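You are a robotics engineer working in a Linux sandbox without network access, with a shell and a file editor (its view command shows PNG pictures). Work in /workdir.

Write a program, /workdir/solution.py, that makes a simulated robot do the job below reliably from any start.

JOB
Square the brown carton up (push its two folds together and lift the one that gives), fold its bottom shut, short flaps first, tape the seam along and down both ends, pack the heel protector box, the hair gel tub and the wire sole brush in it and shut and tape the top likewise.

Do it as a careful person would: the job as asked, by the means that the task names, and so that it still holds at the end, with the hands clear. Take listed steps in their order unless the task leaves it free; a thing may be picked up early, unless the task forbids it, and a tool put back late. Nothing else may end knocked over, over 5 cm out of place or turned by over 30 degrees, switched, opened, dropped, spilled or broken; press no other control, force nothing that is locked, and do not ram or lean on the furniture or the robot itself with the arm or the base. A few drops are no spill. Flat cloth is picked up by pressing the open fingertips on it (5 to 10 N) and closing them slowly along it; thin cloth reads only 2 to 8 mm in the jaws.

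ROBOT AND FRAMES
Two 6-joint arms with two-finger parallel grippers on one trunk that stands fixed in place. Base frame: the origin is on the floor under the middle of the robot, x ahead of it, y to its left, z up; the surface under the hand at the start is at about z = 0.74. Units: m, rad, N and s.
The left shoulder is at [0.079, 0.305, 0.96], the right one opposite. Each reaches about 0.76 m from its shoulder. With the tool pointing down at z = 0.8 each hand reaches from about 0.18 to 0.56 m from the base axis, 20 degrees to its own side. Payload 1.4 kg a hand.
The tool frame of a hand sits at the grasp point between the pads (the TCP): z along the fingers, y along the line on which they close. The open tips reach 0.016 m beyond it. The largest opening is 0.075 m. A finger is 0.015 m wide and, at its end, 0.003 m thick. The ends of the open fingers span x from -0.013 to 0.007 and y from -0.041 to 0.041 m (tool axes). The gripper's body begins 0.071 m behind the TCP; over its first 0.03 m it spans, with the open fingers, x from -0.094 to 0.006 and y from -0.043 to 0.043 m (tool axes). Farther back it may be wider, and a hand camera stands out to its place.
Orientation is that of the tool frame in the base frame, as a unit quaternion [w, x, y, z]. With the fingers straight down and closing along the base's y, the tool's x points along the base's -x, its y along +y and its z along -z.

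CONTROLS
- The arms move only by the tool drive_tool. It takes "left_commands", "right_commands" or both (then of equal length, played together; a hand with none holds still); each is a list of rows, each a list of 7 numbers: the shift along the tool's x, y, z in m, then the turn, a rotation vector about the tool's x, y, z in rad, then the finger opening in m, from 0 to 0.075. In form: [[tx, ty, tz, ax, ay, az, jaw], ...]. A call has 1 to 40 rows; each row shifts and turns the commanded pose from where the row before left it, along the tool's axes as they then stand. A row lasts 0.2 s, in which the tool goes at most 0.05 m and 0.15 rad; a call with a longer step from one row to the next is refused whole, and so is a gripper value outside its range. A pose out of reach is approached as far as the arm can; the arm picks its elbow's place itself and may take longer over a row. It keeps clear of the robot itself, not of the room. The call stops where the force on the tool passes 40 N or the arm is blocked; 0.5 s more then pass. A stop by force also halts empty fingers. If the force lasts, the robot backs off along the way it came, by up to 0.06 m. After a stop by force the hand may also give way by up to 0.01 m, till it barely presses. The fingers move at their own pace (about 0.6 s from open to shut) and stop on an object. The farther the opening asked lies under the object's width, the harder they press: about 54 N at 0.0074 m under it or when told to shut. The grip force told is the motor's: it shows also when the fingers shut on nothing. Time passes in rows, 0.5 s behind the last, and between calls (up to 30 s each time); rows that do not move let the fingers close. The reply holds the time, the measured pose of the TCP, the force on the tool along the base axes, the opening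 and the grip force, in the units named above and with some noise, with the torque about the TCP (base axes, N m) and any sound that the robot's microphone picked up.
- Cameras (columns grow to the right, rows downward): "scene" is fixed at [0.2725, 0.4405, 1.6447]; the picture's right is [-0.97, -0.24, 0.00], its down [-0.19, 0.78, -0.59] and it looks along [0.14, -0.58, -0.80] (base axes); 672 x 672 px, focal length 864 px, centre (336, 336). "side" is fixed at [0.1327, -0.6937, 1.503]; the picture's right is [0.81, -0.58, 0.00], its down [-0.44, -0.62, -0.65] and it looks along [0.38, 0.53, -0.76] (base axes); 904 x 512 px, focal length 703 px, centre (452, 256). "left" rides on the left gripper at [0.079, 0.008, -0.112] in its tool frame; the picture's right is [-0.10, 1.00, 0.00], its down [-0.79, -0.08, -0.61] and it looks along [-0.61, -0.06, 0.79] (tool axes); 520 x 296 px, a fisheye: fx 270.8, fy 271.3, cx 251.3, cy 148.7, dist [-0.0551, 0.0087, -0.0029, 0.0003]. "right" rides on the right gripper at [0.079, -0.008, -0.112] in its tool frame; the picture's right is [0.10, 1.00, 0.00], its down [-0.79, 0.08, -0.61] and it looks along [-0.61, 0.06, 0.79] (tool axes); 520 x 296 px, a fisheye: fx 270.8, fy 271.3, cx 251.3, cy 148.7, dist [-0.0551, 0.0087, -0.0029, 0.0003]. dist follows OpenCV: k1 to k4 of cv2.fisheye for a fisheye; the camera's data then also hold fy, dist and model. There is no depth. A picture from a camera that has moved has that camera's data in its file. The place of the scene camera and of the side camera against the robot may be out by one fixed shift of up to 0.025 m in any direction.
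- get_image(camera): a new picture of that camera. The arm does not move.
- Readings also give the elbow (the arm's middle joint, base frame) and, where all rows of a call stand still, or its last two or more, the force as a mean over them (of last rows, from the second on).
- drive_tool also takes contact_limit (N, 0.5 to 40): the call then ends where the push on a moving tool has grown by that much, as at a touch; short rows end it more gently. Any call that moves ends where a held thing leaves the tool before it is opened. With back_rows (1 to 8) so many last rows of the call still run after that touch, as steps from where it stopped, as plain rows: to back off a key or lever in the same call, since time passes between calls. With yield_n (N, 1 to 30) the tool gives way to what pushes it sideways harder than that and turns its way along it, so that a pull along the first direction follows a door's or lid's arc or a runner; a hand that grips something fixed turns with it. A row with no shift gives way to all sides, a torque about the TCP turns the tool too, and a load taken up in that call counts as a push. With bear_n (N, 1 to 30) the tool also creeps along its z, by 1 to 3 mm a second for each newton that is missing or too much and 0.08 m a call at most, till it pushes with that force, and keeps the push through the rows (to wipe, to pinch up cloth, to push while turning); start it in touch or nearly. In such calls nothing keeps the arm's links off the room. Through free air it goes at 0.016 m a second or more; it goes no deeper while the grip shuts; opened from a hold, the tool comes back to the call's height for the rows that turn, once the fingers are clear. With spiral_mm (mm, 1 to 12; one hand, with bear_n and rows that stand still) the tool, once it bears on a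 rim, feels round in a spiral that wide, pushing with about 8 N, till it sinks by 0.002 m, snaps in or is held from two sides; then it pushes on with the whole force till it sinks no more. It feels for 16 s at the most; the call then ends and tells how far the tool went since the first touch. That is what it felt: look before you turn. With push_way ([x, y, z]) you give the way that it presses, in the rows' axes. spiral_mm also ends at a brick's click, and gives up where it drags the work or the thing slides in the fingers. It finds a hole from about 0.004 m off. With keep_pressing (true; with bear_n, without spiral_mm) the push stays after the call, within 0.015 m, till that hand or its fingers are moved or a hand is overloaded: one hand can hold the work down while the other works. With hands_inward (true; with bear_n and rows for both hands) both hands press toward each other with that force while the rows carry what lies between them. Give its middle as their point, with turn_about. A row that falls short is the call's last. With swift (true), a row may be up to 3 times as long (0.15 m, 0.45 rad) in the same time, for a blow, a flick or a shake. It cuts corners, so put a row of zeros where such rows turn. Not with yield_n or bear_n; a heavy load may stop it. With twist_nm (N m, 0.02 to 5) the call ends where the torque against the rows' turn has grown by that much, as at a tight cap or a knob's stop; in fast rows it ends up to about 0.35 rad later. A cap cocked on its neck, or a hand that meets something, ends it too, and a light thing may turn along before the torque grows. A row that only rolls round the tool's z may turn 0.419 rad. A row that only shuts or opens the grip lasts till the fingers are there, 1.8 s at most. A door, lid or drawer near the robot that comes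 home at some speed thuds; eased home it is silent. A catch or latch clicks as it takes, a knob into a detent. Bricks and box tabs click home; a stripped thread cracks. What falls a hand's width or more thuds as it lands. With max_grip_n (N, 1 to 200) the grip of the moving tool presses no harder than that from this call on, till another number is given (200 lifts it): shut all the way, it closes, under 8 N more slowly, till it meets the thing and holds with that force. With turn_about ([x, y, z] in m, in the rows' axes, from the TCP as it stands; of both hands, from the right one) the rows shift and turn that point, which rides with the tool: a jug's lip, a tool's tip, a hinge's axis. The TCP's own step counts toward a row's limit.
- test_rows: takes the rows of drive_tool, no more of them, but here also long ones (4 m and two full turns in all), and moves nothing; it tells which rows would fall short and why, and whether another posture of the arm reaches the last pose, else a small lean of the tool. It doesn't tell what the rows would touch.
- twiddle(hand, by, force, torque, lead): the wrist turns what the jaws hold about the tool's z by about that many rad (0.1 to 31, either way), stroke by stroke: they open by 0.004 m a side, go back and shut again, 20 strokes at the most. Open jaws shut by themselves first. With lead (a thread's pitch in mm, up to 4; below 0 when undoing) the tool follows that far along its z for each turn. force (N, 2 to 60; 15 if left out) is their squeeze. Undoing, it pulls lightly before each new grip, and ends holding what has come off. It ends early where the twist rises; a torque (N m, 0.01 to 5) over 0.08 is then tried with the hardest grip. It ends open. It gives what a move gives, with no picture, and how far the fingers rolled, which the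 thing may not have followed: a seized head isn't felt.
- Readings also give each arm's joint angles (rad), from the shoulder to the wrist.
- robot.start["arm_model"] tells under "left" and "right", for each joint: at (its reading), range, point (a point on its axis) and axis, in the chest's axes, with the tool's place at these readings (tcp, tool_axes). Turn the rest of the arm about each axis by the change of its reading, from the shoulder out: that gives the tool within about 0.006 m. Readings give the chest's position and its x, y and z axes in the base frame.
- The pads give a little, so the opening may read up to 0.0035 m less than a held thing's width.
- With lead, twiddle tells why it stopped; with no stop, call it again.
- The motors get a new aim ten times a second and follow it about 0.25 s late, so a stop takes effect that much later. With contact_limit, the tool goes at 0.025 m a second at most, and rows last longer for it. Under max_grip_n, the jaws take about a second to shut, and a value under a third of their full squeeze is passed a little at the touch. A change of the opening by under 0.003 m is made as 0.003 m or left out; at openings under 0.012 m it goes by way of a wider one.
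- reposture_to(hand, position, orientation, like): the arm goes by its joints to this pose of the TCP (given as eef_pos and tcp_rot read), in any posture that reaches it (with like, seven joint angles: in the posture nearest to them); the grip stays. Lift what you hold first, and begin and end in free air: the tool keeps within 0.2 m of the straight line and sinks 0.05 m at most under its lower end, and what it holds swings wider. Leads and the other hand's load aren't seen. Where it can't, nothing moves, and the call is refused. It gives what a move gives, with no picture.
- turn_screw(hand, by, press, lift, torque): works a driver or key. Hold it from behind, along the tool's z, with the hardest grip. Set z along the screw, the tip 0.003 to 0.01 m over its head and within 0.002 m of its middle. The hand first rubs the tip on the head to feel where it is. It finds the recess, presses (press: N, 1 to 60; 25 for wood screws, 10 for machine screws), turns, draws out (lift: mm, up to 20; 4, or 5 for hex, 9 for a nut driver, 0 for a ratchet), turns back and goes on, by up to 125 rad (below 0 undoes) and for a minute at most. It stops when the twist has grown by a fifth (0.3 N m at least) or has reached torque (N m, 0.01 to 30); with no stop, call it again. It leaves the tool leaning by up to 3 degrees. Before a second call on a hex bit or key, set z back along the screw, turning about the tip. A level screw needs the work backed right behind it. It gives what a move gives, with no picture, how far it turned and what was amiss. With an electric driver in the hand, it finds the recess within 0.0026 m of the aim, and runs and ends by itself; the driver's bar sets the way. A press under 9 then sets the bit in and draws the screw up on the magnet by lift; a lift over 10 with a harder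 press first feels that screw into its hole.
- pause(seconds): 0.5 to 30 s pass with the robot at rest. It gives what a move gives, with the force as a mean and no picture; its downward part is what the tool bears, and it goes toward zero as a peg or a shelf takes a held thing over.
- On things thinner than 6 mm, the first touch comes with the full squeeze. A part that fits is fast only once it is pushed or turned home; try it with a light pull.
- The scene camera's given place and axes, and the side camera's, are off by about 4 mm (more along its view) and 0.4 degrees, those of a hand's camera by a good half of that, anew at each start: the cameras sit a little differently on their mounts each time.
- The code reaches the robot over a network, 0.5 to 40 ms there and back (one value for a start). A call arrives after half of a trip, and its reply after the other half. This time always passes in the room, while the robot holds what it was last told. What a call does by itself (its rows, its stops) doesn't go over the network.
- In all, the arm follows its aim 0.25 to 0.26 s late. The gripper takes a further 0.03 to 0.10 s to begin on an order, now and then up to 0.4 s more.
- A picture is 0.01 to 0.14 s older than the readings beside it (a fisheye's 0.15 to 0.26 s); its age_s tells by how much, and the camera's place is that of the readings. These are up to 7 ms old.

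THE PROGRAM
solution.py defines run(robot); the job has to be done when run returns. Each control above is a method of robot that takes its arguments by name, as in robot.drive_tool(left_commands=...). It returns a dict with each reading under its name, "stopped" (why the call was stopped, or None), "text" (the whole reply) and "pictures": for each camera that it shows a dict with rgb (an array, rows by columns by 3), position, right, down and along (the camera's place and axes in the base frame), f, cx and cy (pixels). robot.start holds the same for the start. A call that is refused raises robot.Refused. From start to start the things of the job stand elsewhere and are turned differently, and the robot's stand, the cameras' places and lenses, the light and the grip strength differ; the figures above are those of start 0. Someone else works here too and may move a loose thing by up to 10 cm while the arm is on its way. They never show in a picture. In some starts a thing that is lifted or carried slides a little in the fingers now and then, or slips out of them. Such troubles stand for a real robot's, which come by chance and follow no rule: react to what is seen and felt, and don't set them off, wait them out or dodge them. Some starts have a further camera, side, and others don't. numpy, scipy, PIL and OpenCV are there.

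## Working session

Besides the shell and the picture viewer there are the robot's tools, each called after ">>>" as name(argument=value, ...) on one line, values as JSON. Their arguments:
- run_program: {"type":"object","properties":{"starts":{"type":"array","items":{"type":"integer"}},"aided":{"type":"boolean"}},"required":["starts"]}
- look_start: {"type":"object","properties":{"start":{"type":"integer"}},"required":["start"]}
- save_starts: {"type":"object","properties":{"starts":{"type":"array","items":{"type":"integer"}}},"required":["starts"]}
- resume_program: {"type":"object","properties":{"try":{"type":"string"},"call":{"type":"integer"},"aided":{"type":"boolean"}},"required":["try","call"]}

Start 0 reads:
time_s: 0.0
left_eef_pos: [0.3079, 0.3736, 0.9506]
left_tcp_rot: [-0.003, -0.002, 1.0, 0.006]
left_ft_force: [-0.3, 0.5, -0.3]
left_moment: [0.0, 0.0, -0.02]
left_grip_width: 0.0749
left_gripper_force: 0.1
left_joint angles: [-0.239, 0.12, 0.0, 1.815, 1.21, 1.585, -0.237]
left_elbow: [0.1101, 0.3122, 1.222]
right_eef_pos: [0.3694, -0.3476, 0.9527]
right_tcp_rot: [-0.001, -0.004, 1.0, -0.003]
right_ft_force: [0.4, 0.1, 0.8]
right_moment: [-0.02, 0.0, 0.0]
right_grip_width: 0.0749
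right_gripper_force: 0.0
right_joint angles: [-0.131, 0.328, 0.0, 1.55, 1.264, 1.576, -0.136]
right_elbow: [0.1639, -0.3139, 1.2099]
chest position: [0.0001, 0.0001, 0.9598]
chest axes: [[1.0, 0.0, 0.0], [0.0, 1.0, 0.0], [0.0, 0.0, 1.0]]
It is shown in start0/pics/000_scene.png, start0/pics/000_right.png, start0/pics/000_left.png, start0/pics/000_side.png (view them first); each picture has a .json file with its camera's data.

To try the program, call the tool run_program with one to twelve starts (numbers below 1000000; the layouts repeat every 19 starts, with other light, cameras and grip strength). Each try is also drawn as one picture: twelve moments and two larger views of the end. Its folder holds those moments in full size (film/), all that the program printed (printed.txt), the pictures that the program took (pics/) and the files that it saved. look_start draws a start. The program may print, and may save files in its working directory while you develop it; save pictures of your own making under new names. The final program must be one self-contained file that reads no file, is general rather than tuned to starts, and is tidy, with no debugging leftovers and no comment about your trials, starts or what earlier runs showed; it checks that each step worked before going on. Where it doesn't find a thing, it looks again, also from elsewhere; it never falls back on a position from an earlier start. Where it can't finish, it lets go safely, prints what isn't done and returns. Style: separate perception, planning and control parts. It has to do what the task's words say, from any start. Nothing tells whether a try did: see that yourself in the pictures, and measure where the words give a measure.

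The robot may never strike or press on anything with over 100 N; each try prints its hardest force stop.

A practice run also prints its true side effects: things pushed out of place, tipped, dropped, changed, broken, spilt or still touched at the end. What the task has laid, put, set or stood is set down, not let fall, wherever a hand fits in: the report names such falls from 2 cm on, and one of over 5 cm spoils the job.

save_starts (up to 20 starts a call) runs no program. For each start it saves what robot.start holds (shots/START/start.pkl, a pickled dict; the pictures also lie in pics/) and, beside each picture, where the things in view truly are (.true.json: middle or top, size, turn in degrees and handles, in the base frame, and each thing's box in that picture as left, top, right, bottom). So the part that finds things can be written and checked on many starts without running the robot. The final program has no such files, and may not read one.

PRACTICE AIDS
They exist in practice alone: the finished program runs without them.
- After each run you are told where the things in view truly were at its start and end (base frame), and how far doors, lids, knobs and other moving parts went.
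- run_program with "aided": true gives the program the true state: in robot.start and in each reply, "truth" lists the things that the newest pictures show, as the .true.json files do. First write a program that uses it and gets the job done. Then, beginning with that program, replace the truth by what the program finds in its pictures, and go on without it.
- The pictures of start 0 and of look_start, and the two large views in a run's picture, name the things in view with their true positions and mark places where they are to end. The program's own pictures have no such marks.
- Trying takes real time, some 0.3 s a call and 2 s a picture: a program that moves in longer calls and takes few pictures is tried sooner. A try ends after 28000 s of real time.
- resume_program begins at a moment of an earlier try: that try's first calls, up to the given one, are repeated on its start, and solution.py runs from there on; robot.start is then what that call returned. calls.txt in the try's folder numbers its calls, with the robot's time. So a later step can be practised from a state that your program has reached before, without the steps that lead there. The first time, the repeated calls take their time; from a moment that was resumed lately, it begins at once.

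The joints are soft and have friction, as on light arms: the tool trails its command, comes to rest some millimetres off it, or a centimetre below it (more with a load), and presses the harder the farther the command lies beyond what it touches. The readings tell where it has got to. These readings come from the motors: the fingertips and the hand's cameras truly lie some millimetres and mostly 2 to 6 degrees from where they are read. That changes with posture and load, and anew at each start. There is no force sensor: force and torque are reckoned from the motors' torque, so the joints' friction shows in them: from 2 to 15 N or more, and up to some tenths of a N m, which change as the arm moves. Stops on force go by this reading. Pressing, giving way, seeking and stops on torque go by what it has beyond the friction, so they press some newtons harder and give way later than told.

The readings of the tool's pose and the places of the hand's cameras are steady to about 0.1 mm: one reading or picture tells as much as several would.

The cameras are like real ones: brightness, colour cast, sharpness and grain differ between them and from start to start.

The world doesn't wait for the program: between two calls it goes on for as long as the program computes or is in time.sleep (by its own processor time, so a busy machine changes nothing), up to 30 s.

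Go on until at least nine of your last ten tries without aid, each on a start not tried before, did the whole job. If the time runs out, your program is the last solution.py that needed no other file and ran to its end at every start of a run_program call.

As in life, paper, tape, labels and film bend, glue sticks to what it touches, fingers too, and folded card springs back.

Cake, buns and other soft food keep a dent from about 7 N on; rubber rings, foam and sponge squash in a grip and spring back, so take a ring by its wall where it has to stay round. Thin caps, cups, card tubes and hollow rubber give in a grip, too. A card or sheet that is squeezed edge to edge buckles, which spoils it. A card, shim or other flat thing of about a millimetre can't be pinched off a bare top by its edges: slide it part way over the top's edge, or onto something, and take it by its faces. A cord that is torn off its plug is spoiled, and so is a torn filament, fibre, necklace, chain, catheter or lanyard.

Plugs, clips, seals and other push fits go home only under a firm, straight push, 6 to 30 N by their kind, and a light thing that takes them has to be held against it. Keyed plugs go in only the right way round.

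```bash
cd /workdir; ls -laR . | head -50; nproc; free -g; python3 --version
```

```text
.:
total 16
drwxr-xr-x  4 agent agent 4096 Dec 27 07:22 .
drwxr-xr-x 22 root  root  4096 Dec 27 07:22 ..
drwxr-xr-x  2 agent agent 4096 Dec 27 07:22 pics
drwxr-xr-x  3 agent agent 4096 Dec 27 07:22 start0

./pics:
total 8
drwxr-xr-x 2 agent agent 4096 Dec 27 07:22 .
drwxr-xr-x 4 agent agent 4096 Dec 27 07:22 ..

./start0:
total 12
drwxr-xr-x 3 agent agent 4096 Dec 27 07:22 .
drwxr-xr-x 4 agent agent 4096 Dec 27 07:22 ..
drwxr-xr-x 2 agent agent 4096 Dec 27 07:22 pics

./start0/pics:
total 1780
drwxr-xr-x 2 agent agent   4096 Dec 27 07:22 .
drwxr-xr-x 3 agent agent   4096 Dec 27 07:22 ..
-rw-r--r-- 1 agent agent    275 Jan  1  1970 000_left.json
-rw-r--r-- 1 agent agent 261403 Jan  1  1970 000_left.png
-rw-r--r-- 1 agent agent    276 Jan  1  1970 000_right.json
-rw-r--r-- 1 agent agent 256440 Jan  1  1970 000_right.png
-rw-r--r-- 1 agent agent    198 Jan  1  1970 000_scene.json
-rw-r--r-- 1 agent agent 576756 Jan  1  1970 000_scene.png
-rw-r--r-- 1 agent agent    197 Jan  1  1970 000_side.json
-rw-r--r-- 1 agent agent 700263 Jan  1  1970 000_side.png
2
               total        used        free      shared  buff/cache   available
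Mem:               3           0           3           0           0           3
Swap:              0           0           0
Python 3.13.15
```

View /workdir/start0/pics/000_scene.png

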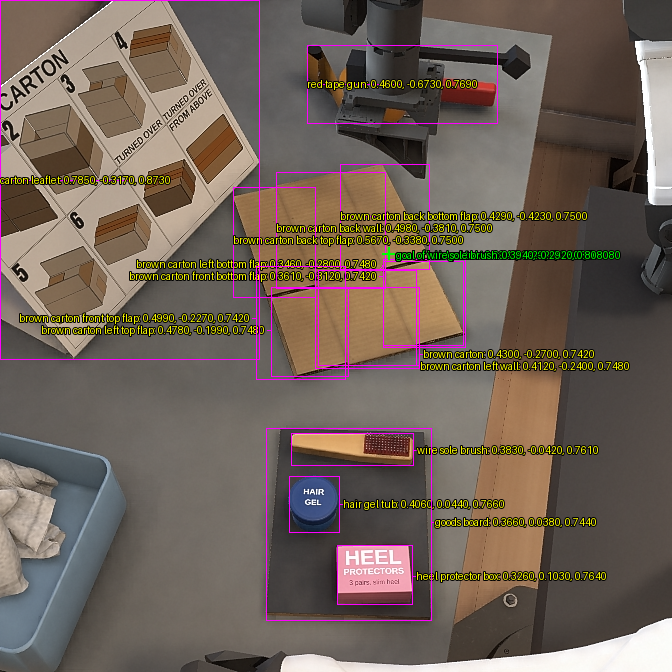

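View /workdir/start0/pics/000_side.png

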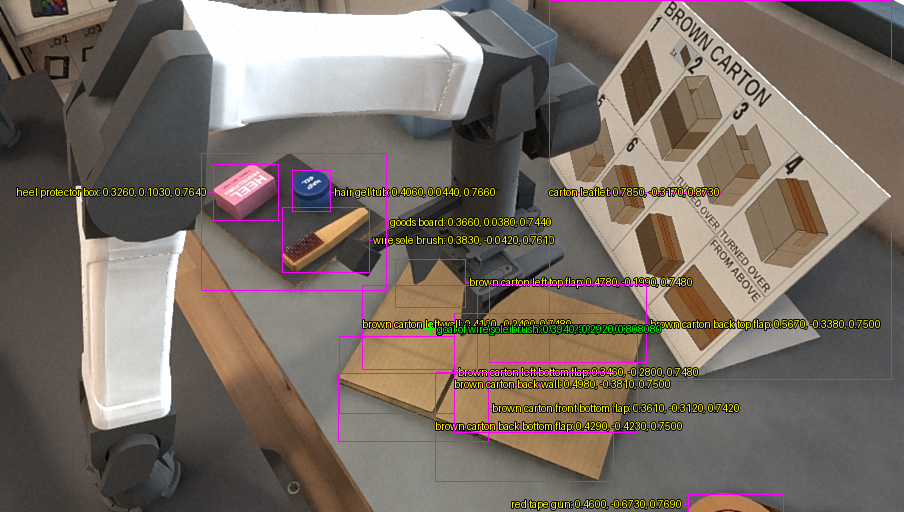

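View /workdir/start0/pics/000_left.png

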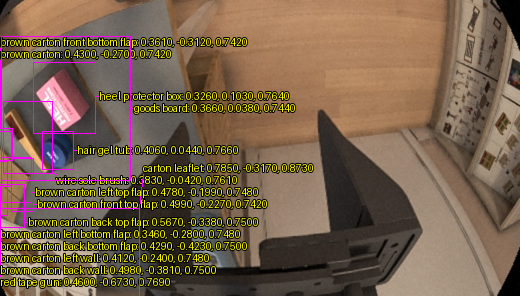

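View /workdir/start0/pics/000_right.png

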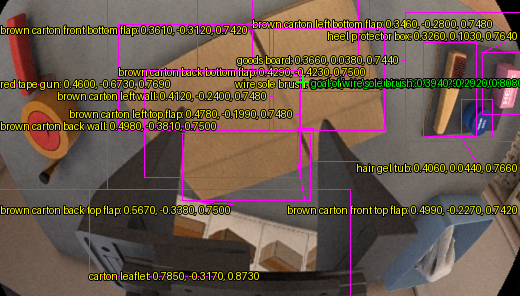

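>>> save_starts(starts=[0,1,2,3,4,5,6,7,8,9,10,11,12,13,14,15,16,17,18])

```text
shots/0: start.pkl, pics/000_scene.true.json, pics/000_right.true.json, pics/000_left.true.json, pics/000_side.true.json
shots/1: start.pkl, pics/000_scene.true.json, pics/000_right.true.json, pics/000_left.true.json, pics/000_side.true.json
shots/2: start.pkl, pics/000_scene.true.json, pics/000_right.true.json, pics/000_left.true.json, pics/000_side.true.json
shots/3: start.pkl, pics/000_scene.true.json, pics/000_right.true.json, pics/000_left.true.json, pics/000_side.true.json
shots/4: start.pkl, pics/000_scene.true.json, pics/000_right.true.json, pics/000_left.true.json, pics/000_side.true.json
shots/5: start.pkl, pics/000_scene.true.json, pics/000_right.true.json, pics/000_left.true.json, pics/000_side.true.json
shots/6: start.pkl, pics/000_scene.true.json, pics/000_right.true.json, pics/000_left.true.json, pics/000_side.true.json
shots/7: start.pkl, pics/000_scene.true.json, pics/000_right.true.json, pics/000_left.true.json, pics/000_side.true.json
shots/8: start.pkl, pics/000_scene.true.json, pics/000_right.true.json, pics/000_left.true.json, pics/000_side.true.json
shots/9: start.pkl, pics/000_scene.true.json, pics/000_right.true.json, pics/000_left.true.json, pics/000_side.true.json
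shots/10: start.pkl, pics/000_scene.true.json, pics/000_right.true.json, pics/000_left.true.json, pics/000_side.true.json
shots/11: start.pkl, pics/000_scene.true.json, pics/000_right.true.json, pics/000_left.true.json, pics/000_side.true.json
shots/12: start.pkl, pics/000_scene.true.json, pics/000_right.true.json, pics/000_left.true.json, pics/000_side.true.json
shots/13: start.pkl, pics/000_scene.true.json, pics/000_right.true.json, pics/000_left.true.json, pics/000_side.true.json
shots/14: start.pkl, pics/000_scene.true.json, pics/000_right.true.json, pics/000_left.true.json, pics/000_side.true.json
shots/15: start.pkl, pics/000_scene.true.json, pics/000_right.true.json, pics/000_left.true.json, pics/000_side.true.json
shots/16: start.pkl, pics/000_scene.true.json, pics/000_right.true.json, pics/000_left.true.json, pics/000_side.true.json
shots/17: start.pkl, pics/000_scene.true.json, pics/000_right.true.json, pics/000_left.true.json, pics/000_side.true.json
shots/18: start.pkl, pics/000_scene.true.json, pics/000_right.true.json, pics/000_left.true.json, pics/000_side.true.json
```

```bash
cd /workdir; cat start0/pics/*.json; ls -R shots | head -40; ls pics | head -30; pip list 2>/dev/null
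```

```text
{"position": [0.2286, 0.3798, 1.0631], "right": [0.0943, 0.9954, 0.0135], "down": [0.7907, -0.0831, 0.6066], "along": [0.605, -0.0465, -0.7949], "f": 270.8, "cx": 251.3, "cy": 148.7, "fy": 271.3, "dist": [-0.0551, 0.0087, -0.0029, 0.0003], "model": "fisheye", "age_s": 0.179}{"position": [0.2897, -0.356, 1.0654], "right": [-0.1045, 0.9946, -0.0041], "down": [0.7872, 0.0852, 0.6108], "along": [0.6079, 0.0607, -0.7917], "f": 270.8, "cx": 251.3, "cy": 148.7, "fy": 271.3, "dist": [-0.0551, 0.0087, -0.0029, 0.0003], "model": "fisheye", "age_s": 0.259}{"position": [0.2725, 0.4405, 1.6447], "right": [-0.9707, -0.2403, 0.0], "down": [-0.1932, 0.7802, -0.5949], "along": [0.143, -0.5775, -0.8038], "f": 863.6, "cx": 336.0, "cy": 336.0, "age_s": 0.092}{"position": [0.1327, -0.6937, 1.503], "right": [0.8138, -0.5812, 0.0], "down": [-0.4411, -0.6177, -0.651], "along": [0.3784, 0.5298, -0.7591], "f": 703.4, "cx": 452.0, "cy": 256.0, "age_s": 0.106}shots:
0
1
10
11
12
13
14
15
16
17
18
2
3
4
5
6
7
8
9

shots/0:
pics
start.pkl

shots/0/pics:
000_left.json
000_left.png
000_left.true.json
000_right.json
000_right.png
000_right.true.json
000_scene.json
000_scene.png
000_scene.true.json
000_side.json
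000_side.png
000_side.true.json

shots/1:
```

```bash
cd /workdir; python3 -c "
import json
for c in ['scene','right','side','left']:
    d=json.load(open(f'shots/0/pics/000_{c}.true.json'))
    print(c, type(d))
    if isinstance(d,list):
        for t in d: print(t)
    else:
        for k,v in d.items(): print(k,v)
"; python3 -c "
import pickle
s=pickle.load(open('shots/0/start.pkl','rb'))
for k,v in s.items():
    if k=='pictures':
        for c,p in v.items(): print(c,{a:(b if a!='rgb' else b.shape) for a,b in p.items()})
    else: print(k,':',v)
"; python3 -c "
import numpy, scipy, cv2, PIL
print(numpy.__version__, scipy.__version__, cv2.__version__, PIL.__version__)
import importlib
for m in ['matplotlib','mujoco','sklearn','skimage','torch','numba']:
    try: importlib.import_module(m); print(m,'ok')
    except Exception as e: print(m,'no')
"; which gcc g++ cc
```

```text
scene <class 'dict'>
time_s 0.0
things [{'name': 'brown carton', 'centre': [0.43, -0.27, 0.742], 'size': [0.2, 0.096, 0.004], 'yaw': -58.0, 'tilt': 0, 'foot_top_z': [0.74, 0.743], 'box': [315, 287, 419, 368]}, {'name': 'heel protector box', 'centre': [0.326, 0.103, 0.764], 'size': [0.075, 0.05, 0.032], 'yaw': -165.0, 'tilt': 0, 'foot_top_z': [0.748, 0.78], 'box': [337, 545, 412, 604]}, {'name': 'brown carton inside', 'top': [0.394, -0.292, 0.808], 'size': [0.188, 0.118], 'yaw': -58.0}, {'name': 'hair gel tub', 'centre': [0.406, 0.044, 0.766], 'size': [0.054, 0.054, 0.037], 'yaw': -168.0, 'tilt': 0, 'foot_top_z': [0.748, 0.785], 'box': [289, 476, 339, 532]}, {'name': 'wire sole brush', 'centre': [0.383, -0.042, 0.761], 'size': [0.14, 0.03, 0.026], 'yaw': -171.0, 'tilt': 0, 'foot_top_z': [0.748, 0.774], 'box': [291, 433, 413, 465]}, {'name': 'brown carton front bottom flap', 'centre': [0.361, -0.312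, 0.742], 'handles': [[0.323, -0.298, 0.742]], 'moves': 'turns', 'axis': [-0.52, 0.85, 0.0], 'pivot': [0.389, -0.295, 0.742], 'now': 0.0, 'shut_open': [90.0, 0.0], 'box': [383, 259, 465, 347]}, {'name': 'brown carton left bottom flap', 'centre': [0.346, -0.28, 0.748], 'handles': [[0.335, -0.311, 0.749]], 'moves': 'turns', 'axis': [0.52, -0.85, 0.03], 'pivot': [0.374, -0.263, 0.748], 'now': 0.0, 'shut_open': [90.0, 0.0], 'box': [383, 261, 463, 345]}, {'name': 'brown carton back bottom flap', 'centre': [0.429, -0.423, 0.75], 'handles': [[0.424, -0.464, 0.75]], 'moves': 'turns', 'axis': [0.52, -0.85, 0.0], 'pivot': [0.457, -0.406, 0.75], 'now': 0.0, 'shut_open': [90.0, 0.0], 'box': [340, 164, 429, 269]}, {'name': 'brown carton left wall', 'centre': [0.412, -0.24, 0.748], 'moves': 'turns', 'axis': [-0.85, -0.52, 0.0], 'pivot': [0.446, -0.295, 0.748], 'now': 2.0, 'shut_open': [90.0, 0.0], 'box': [318, 270, 416, 365]}, {'name': 'brown carton back wall', 'centre': [0.498, -0.381, 0.75], 'moves': 'turns', 'axis': [-0.85, -0.52, 0.0], 'pivot': [0.55, -0.466, 0.748], 'now': 178.0, 'shut_open': [90.0, 0.0], 'box': [276, 172, 385, 288]}, {'name': 'brown carton left top flap', 'centre': [0.478, -0.199, 0.748], 'handles': [[0.499, -0.186, 0.748]], 'moves': 'turns', 'axis': [-0.52, 0.85, -0.03], 'pivot': [0.449, -0.217, 0.748], 'now': 0.0, 'shut_open': [90.0, 0.0], 'box': [271, 287, 348, 376]}, {'name': 'brown carton front top flap', 'centre': [0.499, -0.227, 0.742], 'handles': [[0.52, -0.214, 0.742]], 'moves': 'turns', 'axis': [0.52, -0.85, 0.0], 'pivot': [0.471, -0.245, 0.742], 'now': 0.0, 'shut_open': [90.0, 0.0], 'box': [256, 266, 345, 379]}, {'name': 'brown carton back top flap', 'centre': [0.567, -0.338, 0.75], 'handles': [[0.588, -0.325, 0.75]], 'moves': 'turns', 'axis': [-0.52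, 0.85, 0.0], 'pivot': [0.539, -0.355, 0.75], 'now': 0.0, 'shut_open': [90.0, 0.0], 'box': [233, 187, 315, 297]}, {'name': 'red tape gun', 'centre': [0.46, -0.673, 0.769], 'size': [0.307, 0.125, 0.058], 'yaw': 5.0, 'tilt': 0, 'foot_top_z': [0.74, 0.798], 'handles': [[0.369, -0.698, 0.769]], 'box': [307, 45, 497, 123]}, {'name': 'goods board', 'centre': [0.366, 0.038, 0.744], 'size': [0.17, 0.22, 0.008], 'yaw': -168.0, 'tilt': 0, 'foot_top_z': [0.74, 0.748], 'box': [266, 428, 431, 620]}, {'name': 'carton leaflet', 'centre': [0.785, -0.317, 0.873], 'size': [0.42, 0.193, 0.265], 'yaw': -107.0, 'tilt': 0, 'foot_top_z': [0.74, 1.005], 'box': [0, 0, 259, 359]}]
right <class 'dict'>
time_s 0.0
things [{'name': 'brown carton', 'centre': [0.43, -0.27, 0.742], 'size': [0.2, 0.096, 0.004], 'yaw': -58.0, 'tilt': 0, 'foot_top_z': [0.74, 0.743]}, {'name': 'heel protector box', 'centre': [0.326, 0.103, 0.764], 'size': [0.075, 0.05, 0.032], 'yaw': -165.0, 'tilt': 0, 'foot_top_z': [0.748, 0.78], 'box': [482, 52, 527, 114]}, {'name': 'brown carton inside', 'top': [0.394, -0.292, 0.808], 'size': [0.188, 0.118], 'yaw': -58.0}, {'name': 'hair gel tub', 'centre': [0.406, 0.044, 0.766], 'size': [0.054, 0.054, 0.037], 'yaw': -168.0, 'tilt': 0, 'foot_top_z': [0.748, 0.785], 'box': [461, 99, 492, 137]}, {'name': 'wire sole brush', 'centre': [0.383, -0.042, 0.761], 'size': [0.14, 0.03, 0.026], 'yaw': -171.0, 'tilt': 0, 'foot_top_z': [0.748, 0.774], 'box': [423, 42, 476, 136]}, {'name': 'brown carton front bottom flap', 'centre': [0.361, -0.312, 0.742], 'handles': [[0.323, -0.298, 0.742]], 'moves': 'turns', 'axis': [-0.52, 0.85, 0.0], 'pivot': [0.389, -0.295, 0.742], 'now': 0.0, 'shut_open': [90.0, 0.0], 'box': [197, -19, 358, 74]}, {'name': 'brown carton left bottom flap', 'centre': [0.346, -0.28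, 0.748], 'handles': [[0.335, -0.311, 0.749]], 'moves': 'turns', 'axis': [0.52, -0.85, 0.03], 'pivot': [0.374, -0.263, 0.748], 'now': 0.0, 'shut_open': [90.0, 0.0], 'box': [252, -19, 369, 77]}, {'name': 'brown carton back bottom flap', 'centre': [0.429, -0.423, 0.75], 'handles': [[0.424, -0.464, 0.75]], 'moves': 'turns', 'axis': [0.52, -0.85, 0.0], 'pivot': [0.457, -0.406, 0.75], 'now': 0.0, 'shut_open': [90.0, 0.0], 'box': [118, 24, 269, 130]}, {'name': 'brown carton left wall', 'centre': [0.412, -0.24, 0.748], 'moves': 'turns', 'axis': [-0.85, -0.52, 0.0], 'pivot': [0.446, -0.295, 0.748], 'now': 2.0, 'shut_open': [90.0, 0.0], 'box': [273, 28, 384, 130]}, {'name': 'brown carton back wall', 'centre': [0.498, -0.381, 0.75], 'moves': 'turns', 'axis': [-0.85, -0.52, 0.0], 'pivot': [0.55, -0.466, 0.748], 'now': 178.0, 'shut_open': [90.0, 0.0], 'box': [144, 70, 300, 177]}, {'name': 'brown carton left top flap', 'centre': [0.478, -0.199, 0.748], 'handles': [[0.499, -0.186, 0.748]], 'moves': 'turns', 'axis': [-0.52, 0.85, -0.03], 'pivot': [0.449, -0.217, 0.748], 'now': 0.0, 'shut_open': [90.0, 0.0], 'box': [299, 91, 387, 161]}, {'name': 'brown carton front top flap', 'centre': [0.499, -0.227, 0.742], 'handles': [[0.52, -0.214, 0.742]], 'moves': 'turns', 'axis': [0.52, -0.85, 0.0], 'pivot': [0.471, -0.245, 0.742], 'now': 0.0, 'shut_open': [90.0, 0.0], 'box': [297, 128, 313, 161]}, {'name': 'brown carton back top flap', 'centre': [0.567, -0.338, 0.75], 'handles': [[0.588, -0.325, 0.75]], 'moves': 'turns', 'axis': [-0.52, 0.85, 0.0], 'pivot': [0.539, -0.355, 0.75], 'now': 0.0, 'shut_open': [90.0, 0.0], 'box': [182, 133, 310, 200]}, {'name': 'red tape gun', 'centre': [0.46, -0.673, 0.769], 'size': [0.307, 0.125, 0.058], 'yaw': 5.0, 'tilt': 0, 'foot_top_z': [0.74, 0.798], 'handles':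 [[0.369, -0.698, 0.769]], 'box': [-12, -22, 107, 189]}, {'name': 'goods board', 'centre': [0.366, 0.038, 0.744], 'size': [0.17, 0.22, 0.008], 'yaw': -168.0, 'tilt': 0, 'foot_top_z': [0.74, 0.748], 'box': [405, 12, 526, 141]}, {'name': 'carton leaflet', 'centre': [0.785, -0.317, 0.873], 'size': [0.42, 0.193, 0.265], 'yaw': -107.0, 'tilt': 0, 'foot_top_z': [0.74, 1.005], 'box': [89, 189, 350, 363]}]
side <class 'dict'>
time_s 0.0
things [{'name': 'brown carton', 'centre': [0.43, -0.27, 0.742], 'size': [0.2, 0.096, 0.004], 'yaw': -58.0, 'tilt': 0, 'foot_top_z': [0.74, 0.743]}, {'name': 'heel protector box', 'centre': [0.326, 0.103, 0.764], 'size': [0.075, 0.05, 0.032], 'yaw': -165.0, 'tilt': 0, 'foot_top_z': [0.748, 0.78], 'box': [213, 164, 278, 220]}, {'name': 'brown carton inside', 'top': [0.394, -0.292, 0.808], 'size': [0.188, 0.118], 'yaw': -58.0}, {'name': 'hair gel tub', 'centre': [0.406, 0.044, 0.766], 'size': [0.054, 0.054, 0.037], 'yaw': -168.0, 'tilt': 0, 'foot_top_z': [0.748, 0.785], 'box': [292, 170, 330, 211]}, {'name': 'wire sole brush', 'centre': [0.383, -0.042, 0.761], 'size': [0.14, 0.03, 0.026], 'yaw': -171.0, 'tilt': 0, 'foot_top_z': [0.748, 0.774], 'box': [282, 207, 369, 272]}, {'name': 'brown carton front bottom flap', 'centre': [0.361, -0.312, 0.742], 'handles': [[0.323, -0.298, 0.742]], 'moves': 'turns', 'axis': [-0.52, 0.85, 0.0], 'pivot': [0.389, -0.295, 0.742], 'now': 0.0, 'shut_open': [90.0, 0.0], 'box': [338, 373, 488, 441]}, {'name': 'brown carton left bottom flap', 'centre': [0.346, -0.28, 0.748], 'handles': [[0.335, -0.311, 0.749]], 'moves': 'turns', 'axis': [0.52, -0.85, 0.03], 'pivot': [0.374, -0.263, 0.748], 'now': 0.0, 'shut_open': [90.0, 0.0], 'box': [339, 336, 454, 413]}, {'name': 'brown carton back bottom flap', 'centre': [0.429, -0.423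, 0.75], 'handles': [[0.424, -0.464, 0.75]], 'moves': 'turns', 'axis': [0.52, -0.85, 0.0], 'pivot': [0.457, -0.406, 0.75], 'now': 0.0, 'shut_open': [90.0, 0.0], 'box': [435, 372, 613, 481]}, {'name': 'brown carton left wall', 'centre': [0.412, -0.24, 0.748], 'moves': 'turns', 'axis': [-0.85, -0.52, 0.0], 'pivot': [0.446, -0.295, 0.748], 'now': 2.0, 'shut_open': [90.0, 0.0], 'box': [362, 285, 477, 369]}, {'name': 'brown carton back wall', 'centre': [0.498, -0.381, 0.75], 'moves': 'turns', 'axis': [-0.85, -0.52, 0.0], 'pivot': [0.55, -0.466, 0.748], 'now': 178.0, 'shut_open': [90.0, 0.0], 'box': [454, 313, 637, 432]}, {'name': 'brown carton left top flap', 'centre': [0.478, -0.199, 0.748], 'handles': [[0.499, -0.186, 0.748]], 'moves': 'turns', 'axis': [-0.52, 0.85, -0.03], 'pivot': [0.449, -0.217, 0.748], 'now': 0.0, 'shut_open': [90.0, 0.0], 'box': [395, 259, 465, 307]}, {'name': 'brown carton front top flap', 'centre': [0.499, -0.227, 0.742], 'handles': [[0.52, -0.214, 0.742]], 'moves': 'turns', 'axis': [0.52, -0.85, 0.0], 'pivot': [0.471, -0.245, 0.742], 'now': 0.0, 'shut_open': [90.0, 0.0]}, {'name': 'brown carton back top flap', 'centre': [0.567, -0.338, 0.75], 'handles': [[0.588, -0.325, 0.75]], 'moves': 'turns', 'axis': [-0.52, 0.85, 0.0], 'pivot': [0.539, -0.355, 0.75], 'now': 0.0, 'shut_open': [90.0, 0.0], 'box': [489, 284, 646, 362]}, {'name': 'red tape gun', 'centre': [0.46, -0.673, 0.769], 'size': [0.307, 0.125, 0.058], 'yaw': 5.0, 'tilt': 0, 'foot_top_z': [0.74, 0.798], 'handles': [[0.369, -0.698, 0.769]], 'box': [688, 494, 783, 512]}, {'name': 'goods board', 'centre': [0.366, 0.038, 0.744], 'size': [0.17, 0.22, 0.008], 'yaw': -168.0, 'tilt': 0, 'foot_top_z': [0.74, 0.748], 'box': [201, 153, 386, 290]}, {'name': 'carton leaflet', 'centre': [0.785, -0.317, 0.873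], 'size': [0.42, 0.193, 0.265], 'yaw': -107.0, 'tilt': 0, 'foot_top_z': [0.74, 1.005], 'box': [549, 0, 891, 379]}]
left <class 'dict'>
time_s 0.0
things [{'name': 'brown carton', 'centre': [0.43, -0.27, 0.742], 'size': [0.2, 0.096, 0.004], 'yaw': -58.0, 'tilt': 0, 'foot_top_z': [0.74, 0.743], 'box': [-15, 128, 12, 160]}, {'name': 'heel protector box', 'centre': [0.326, 0.103, 0.764], 'size': [0.075, 0.05, 0.032], 'yaw': -165.0, 'tilt': 0, 'foot_top_z': [0.748, 0.78], 'box': [33, 62, 95, 133]}, {'name': 'brown carton inside', 'top': [0.394, -0.292, 0.808], 'size': [0.188, 0.118], 'yaw': -58.0}, {'name': 'hair gel tub', 'centre': [0.406, 0.044, 0.766], 'size': [0.054, 0.054, 0.037], 'yaw': -168.0, 'tilt': 0, 'foot_top_z': [0.748, 0.785], 'box': [42, 131, 73, 169]}, {'name': 'wire sole brush', 'centre': [0.383, -0.042, 0.761], 'size': [0.14, 0.03, 0.026], 'yaw': -171.0, 'tilt': 0, 'foot_top_z': [0.748, 0.774], 'box': [3, 101, 52, 173]}, {'name': 'brown carton front bottom flap', 'centre': [0.361, -0.312, 0.742], 'handles': [[0.323, -0.298, 0.742]], 'moves': 'turns', 'axis': [-0.52, 0.85, 0.0], 'pivot': [0.389, -0.295, 0.742], 'now': 0.0, 'shut_open': [90.0, 0.0], 'box': [-31, 110, -14, 134]}, {'name': 'brown carton left bottom flap', 'centre': [0.346, -0.28, 0.748], 'handles': [[0.335, -0.311, 0.749]], 'moves': 'turns', 'axis': [0.52, -0.85, 0.03], 'pivot': [0.374, -0.263, 0.748], 'now': 0.0, 'shut_open': [90.0, 0.0], 'box': [-33, 112, -13, 163]}, {'name': 'brown carton back bottom flap', 'centre': [0.429, -0.423, 0.75], 'handles': [[0.424, -0.464, 0.75]], 'moves': 'turns', 'axis': [0.52, -0.85, 0.0], 'pivot': [0.457, -0.406, 0.75], 'now': 0.0, 'shut_open': [90.0, 0.0], 'box': [-35, 146, -18, 193]}, {'name': 'brown carton left wall', 'centre': [0.412, -0.24, 0.748], 'moves':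 'turns', 'axis': [-0.85, -0.52, 0.0], 'pivot': [0.446, -0.295, 0.748], 'now': 2.0, 'shut_open': [90.0, 0.0], 'box': [-19, 131, 11, 186]}, {'name': 'brown carton back wall', 'centre': [0.498, -0.381, 0.75], 'moves': 'turns', 'axis': [-0.85, -0.52, 0.0], 'pivot': [0.55, -0.466, 0.748], 'now': 178.0, 'shut_open': [90.0, 0.0], 'box': [-24, 161, 7, 215]}, {'name': 'brown carton left top flap', 'centre': [0.478, -0.199, 0.748], 'handles': [[0.499, -0.186, 0.748]], 'moves': 'turns', 'axis': [-0.52, 0.85, -0.03], 'pivot': [0.449, -0.217, 0.748], 'now': 0.0, 'shut_open': [90.0, 0.0], 'box': [1, 157, 31, 202]}, {'name': 'brown carton front top flap', 'centre': [0.499, -0.227, 0.742], 'handles': [[0.52, -0.214, 0.742]], 'moves': 'turns', 'axis': [0.52, -0.85, 0.0], 'pivot': [0.471, -0.245, 0.742], 'now': 0.0, 'shut_open': [90.0, 0.0], 'box': [11, 158, 33, 211]}, {'name': 'brown carton back top flap', 'centre': [0.567, -0.338, 0.75], 'handles': [[0.588, -0.325, 0.75]], 'moves': 'turns', 'axis': [-0.52, 0.85, 0.0], 'pivot': [0.539, -0.355, 0.75], 'now': 0.0, 'shut_open': [90.0, 0.0], 'box': [-5, 184, 24, 227]}, {'name': 'red tape gun', 'centre': [0.46, -0.673, 0.769], 'size': [0.307, 0.125, 0.058], 'yaw': 5.0, 'tilt': 0, 'foot_top_z': [0.74, 0.798], 'handles': [[0.369, -0.698, 0.769]], 'box': [-35, 187, -21, 227]}, {'name': 'goods board', 'centre': [0.366, 0.038, 0.744], 'size': [0.17, 0.22, 0.008], 'yaw': -168.0, 'tilt': 0, 'foot_top_z': [0.74, 0.748], 'box': [1, 36, 130, 180]}, {'name': 'carton leaflet', 'centre': [0.785, -0.317, 0.873], 'size': [0.42, 0.193, 0.265], 'yaw': -107.0, 'tilt': 0, 'foot_top_z': [0.74, 1.005], 'box': [-27, 208, 139, 365]}]
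stopped : None
text : time_s: 0.0
left_eef_pos: [0.3079, 0.3736, 0.9506]
left_tcp_rot: [-0.003, -0.002, 1.0, 0.006]
left_ft_force: [-0.3, 0.5, -0.3]
left_moment: [0.0, 0.0, -0.02]
left_grip_width: 0.0749
left_gripper_force: 0.1
left_joint angles: [-0.239, 0.12, 0.0, 1.815, 1.21, 1.585, -0.237]
left_elbow: [0.1101, 0.3122, 1.222]
right_eef_pos: [0.3694, -0.3476, 0.9527]
right_tcp_rot: [-0.001, -0.004, 1.0, -0.003]
right_ft_force: [0.4, 0.1, 0.8]
right_moment: [-0.02, 0.0, 0.0]
right_grip_width: 0.0749
right_gripper_force: 0.0
right_joint angles: [-0.131, 0.328, 0.0, 1.55, 1.264, 1.576, -0.136]
right_elbow: [0.1639, -0.3139, 1.2099]
chest position: [0.0001, 0.0001, 0.9598]
chest axes: [[1.0, 0.0, 0.0], [0.0, 1.0, 0.0], [0.0, 0.0, 1.0]]
time_s : 0.0
left_eef_pos : [0.3079, 0.3736, 0.9506]
left_tcp_rot : [-0.003, -0.002, 1.0, 0.006]
left_ft_force : [-0.3, 0.5, -0.3]
left_moment : [0.0, 0.0, -0.02]
left_grip_width : 0.0749
left_gripper_force : 0.1
left_joint angles : [-0.239, 0.12, 0.0, 1.815, 1.21, 1.585, -0.237]
left_elbow : [0.1101, 0.3122, 1.222]
right_eef_pos : [0.3694, -0.3476, 0.9527]
right_tcp_rot : [-0.001, -0.004, 1.0, -0.003]
right_ft_force : [0.4, 0.1, 0.8]
right_moment : [-0.02, 0.0, 0.0]
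right_grip_width : 0.0749
right_gripper_force : 0.0
right_joint angles : [-0.131, 0.328, 0.0, 1.55, 1.264, 1.576, -0.136]
right_elbow : [0.1639, -0.3139, 1.2099]
chest position : [0.0001, 0.0001, 0.9598]
chest axes : [[1.0, 0.0, 0.0], [0.0, 1.0, 0.0], [0.0, 0.0, 1.0]]
scene {'position': array([0.2725, 0.4405, 1.6447]), 'right': array([-0.9707, -0.2403,  0.    ]), 'down': array([-0.1932,  0.7802, -0.5949]), 'along': array([ 0.143 , -0.5775, -0.8038]), 'f': 863.6, 'cx': 336.0, 'cy': 336.0, 'age_s': 0.092, 'rgb': (672, 672, 3)}
right {'position': array([ 0.2897, -0.356 ,  1.0654]), 'right': array([-0.1045,  0.9946, -0.0041]), 'down': array([0.7872, 0.0852, 0.6108]), 'along': array([ 0.6079,  0.0607, -0.7917]), 'f': 270.8, 'cx': 251.3, 'cy': 148.7, 'fy': 271.3, 'dist': array([-0.0551,  0.0087, -0.0029,  0.0003]), 'model': 'fisheye', 'age_s': 0.259, 'rgb': (296, 520, 3)}
left {'position': array([0.2286, 0.3798, 1.0631]), 'right': array([0.0943, 0.9954, 0.0135]), 'down': array([ 0.7907, -0.0831,  0.6066]), 'along': array([ 0.605 , -0.0465, -0.7949]), 'f': 270.8, 'cx': 251.3, 'cy': 148.7, 'fy': 271.3, 'dist': array([-0.0551,  0.0087, -0.0029,  0.0003]), 'model': 'fisheye', 'age_s': 0.179, 'rgb': (296, 520, 3)}
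side {'position': array([ 0.1327, -0.6937,  1.503 ]), 'right': array([ 0.8138, -0.5812,  0.    ]), 'down': array([-0.4411, -0.6177, -0.651 ]), 'along': array([ 0.3784,  0.5298, -0.7591]), 'f': 703.4, 'cx': 452.0, 'cy': 256.0, 'age_s': 0.106, 'rgb': (512, 904, 3)}
arm_model : {'left': {'at': [-0.23981, 0.1199, 0.0, 1.81584, 1.20899, 1.58406, -0.23719], 'range': [[-2.58309, 3.01942], [-1.53589, 2.05949], [0.0, 0.0], [0.03491, 3.05433], [-1.53589, 1.53589], [0.03491, 3.10669], [-2.05949, 2.05949]], 'point': [[0.06, 0.3, -0.0409], [0.0794, 0.3047, 0.0], [0.0794, 0.3047, 0.0], [0.1101, 0.3122, 0.2621], [0.3532, 0.3717, 0.2307], [0.3914, 0.381, 0.1566], [0.3528, 0.3721, 0.1214]], 'axis': [[0.0, 0.0, -1.0], [-0.2376, 0.9714, 0.0], [0.0, 0.0, 0.0], [-0.2376, 0.9714, 0.0], [-0.2376, 0.9714, 0.0], [0.9714, 0.2376, -0.0031], [0.0061, -0.0122, 0.9999]], 'slides': [False, False, False, False, False, False, False], 'tcp': [0.308, 0.3736, -0.0093], 'tool_axes': [[-1.0, -0.0027, 0.0061], [-0.0026, 0.9999, 0.0123], [-0.0061, 0.0122, -0.9999]]}, 'right': {'at': [-0.13038, 0.32847, 0.0, 1.5502, 1.26397, 1.5769, -0.13701], 'range': [[-2.58309, 3.01942], [-1.53589, 2.05949], [0.0, 0.0], [0.03491, 3.05433], [-1.53589, 1.53589], [0.03491, 3.10669], [-2.05949, 2.05949]], 'point': [[0.06, -0.3, -0.0409], [0.0798, -0.3026, 0.0], [0.0798, -0.3026, 0.0], [0.1643, -0.3136, 0.2499], [0.4138, -0.3463, 0.2328], [0.4529, -0.3515, 0.1588], [0.4136, -0.3466, 0.1235]], 'axis': [[0.0, 0.0, 1.0], [0.13, 0.9915, 0.0], [0.0, 0.0, 0.0], [0.13, 0.9915, 0.0], [0.13, 0.9915, 0.0], [-0.9915, 0.13, 0.001], [-0.0018, -0.0059, -1.0]], 'slides': [False, False, False, False, False, False, False], 'tcp': [0.3694, -0.3476, -0.0074], 'tool_axes': [[-1.0, -0.0066, 0.0018], [-0.0066, 1.0, -0.0059], [-0.0018, -0.0059, -1.0]]}}
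2.3.5 1.16.1 4.12.0 12.3.0
matplotlib no
mujoco ok
sklearn no
skimage no
torch no
numba nowhich: no gcc in (/usr/local/sbin:/usr/local/bin:/usr/sbin:/usr/bin:/sbin:/bin)
which: no g++ in (/usr/local/sbin:/usr/local/bin:/usr/sbin:/usr/bin:/sbin:/bin)
which: no cc in (/usr/local/sbin:/usr/local/bin:/usr/sbin:/usr/bin:/sbin:/bin)
```

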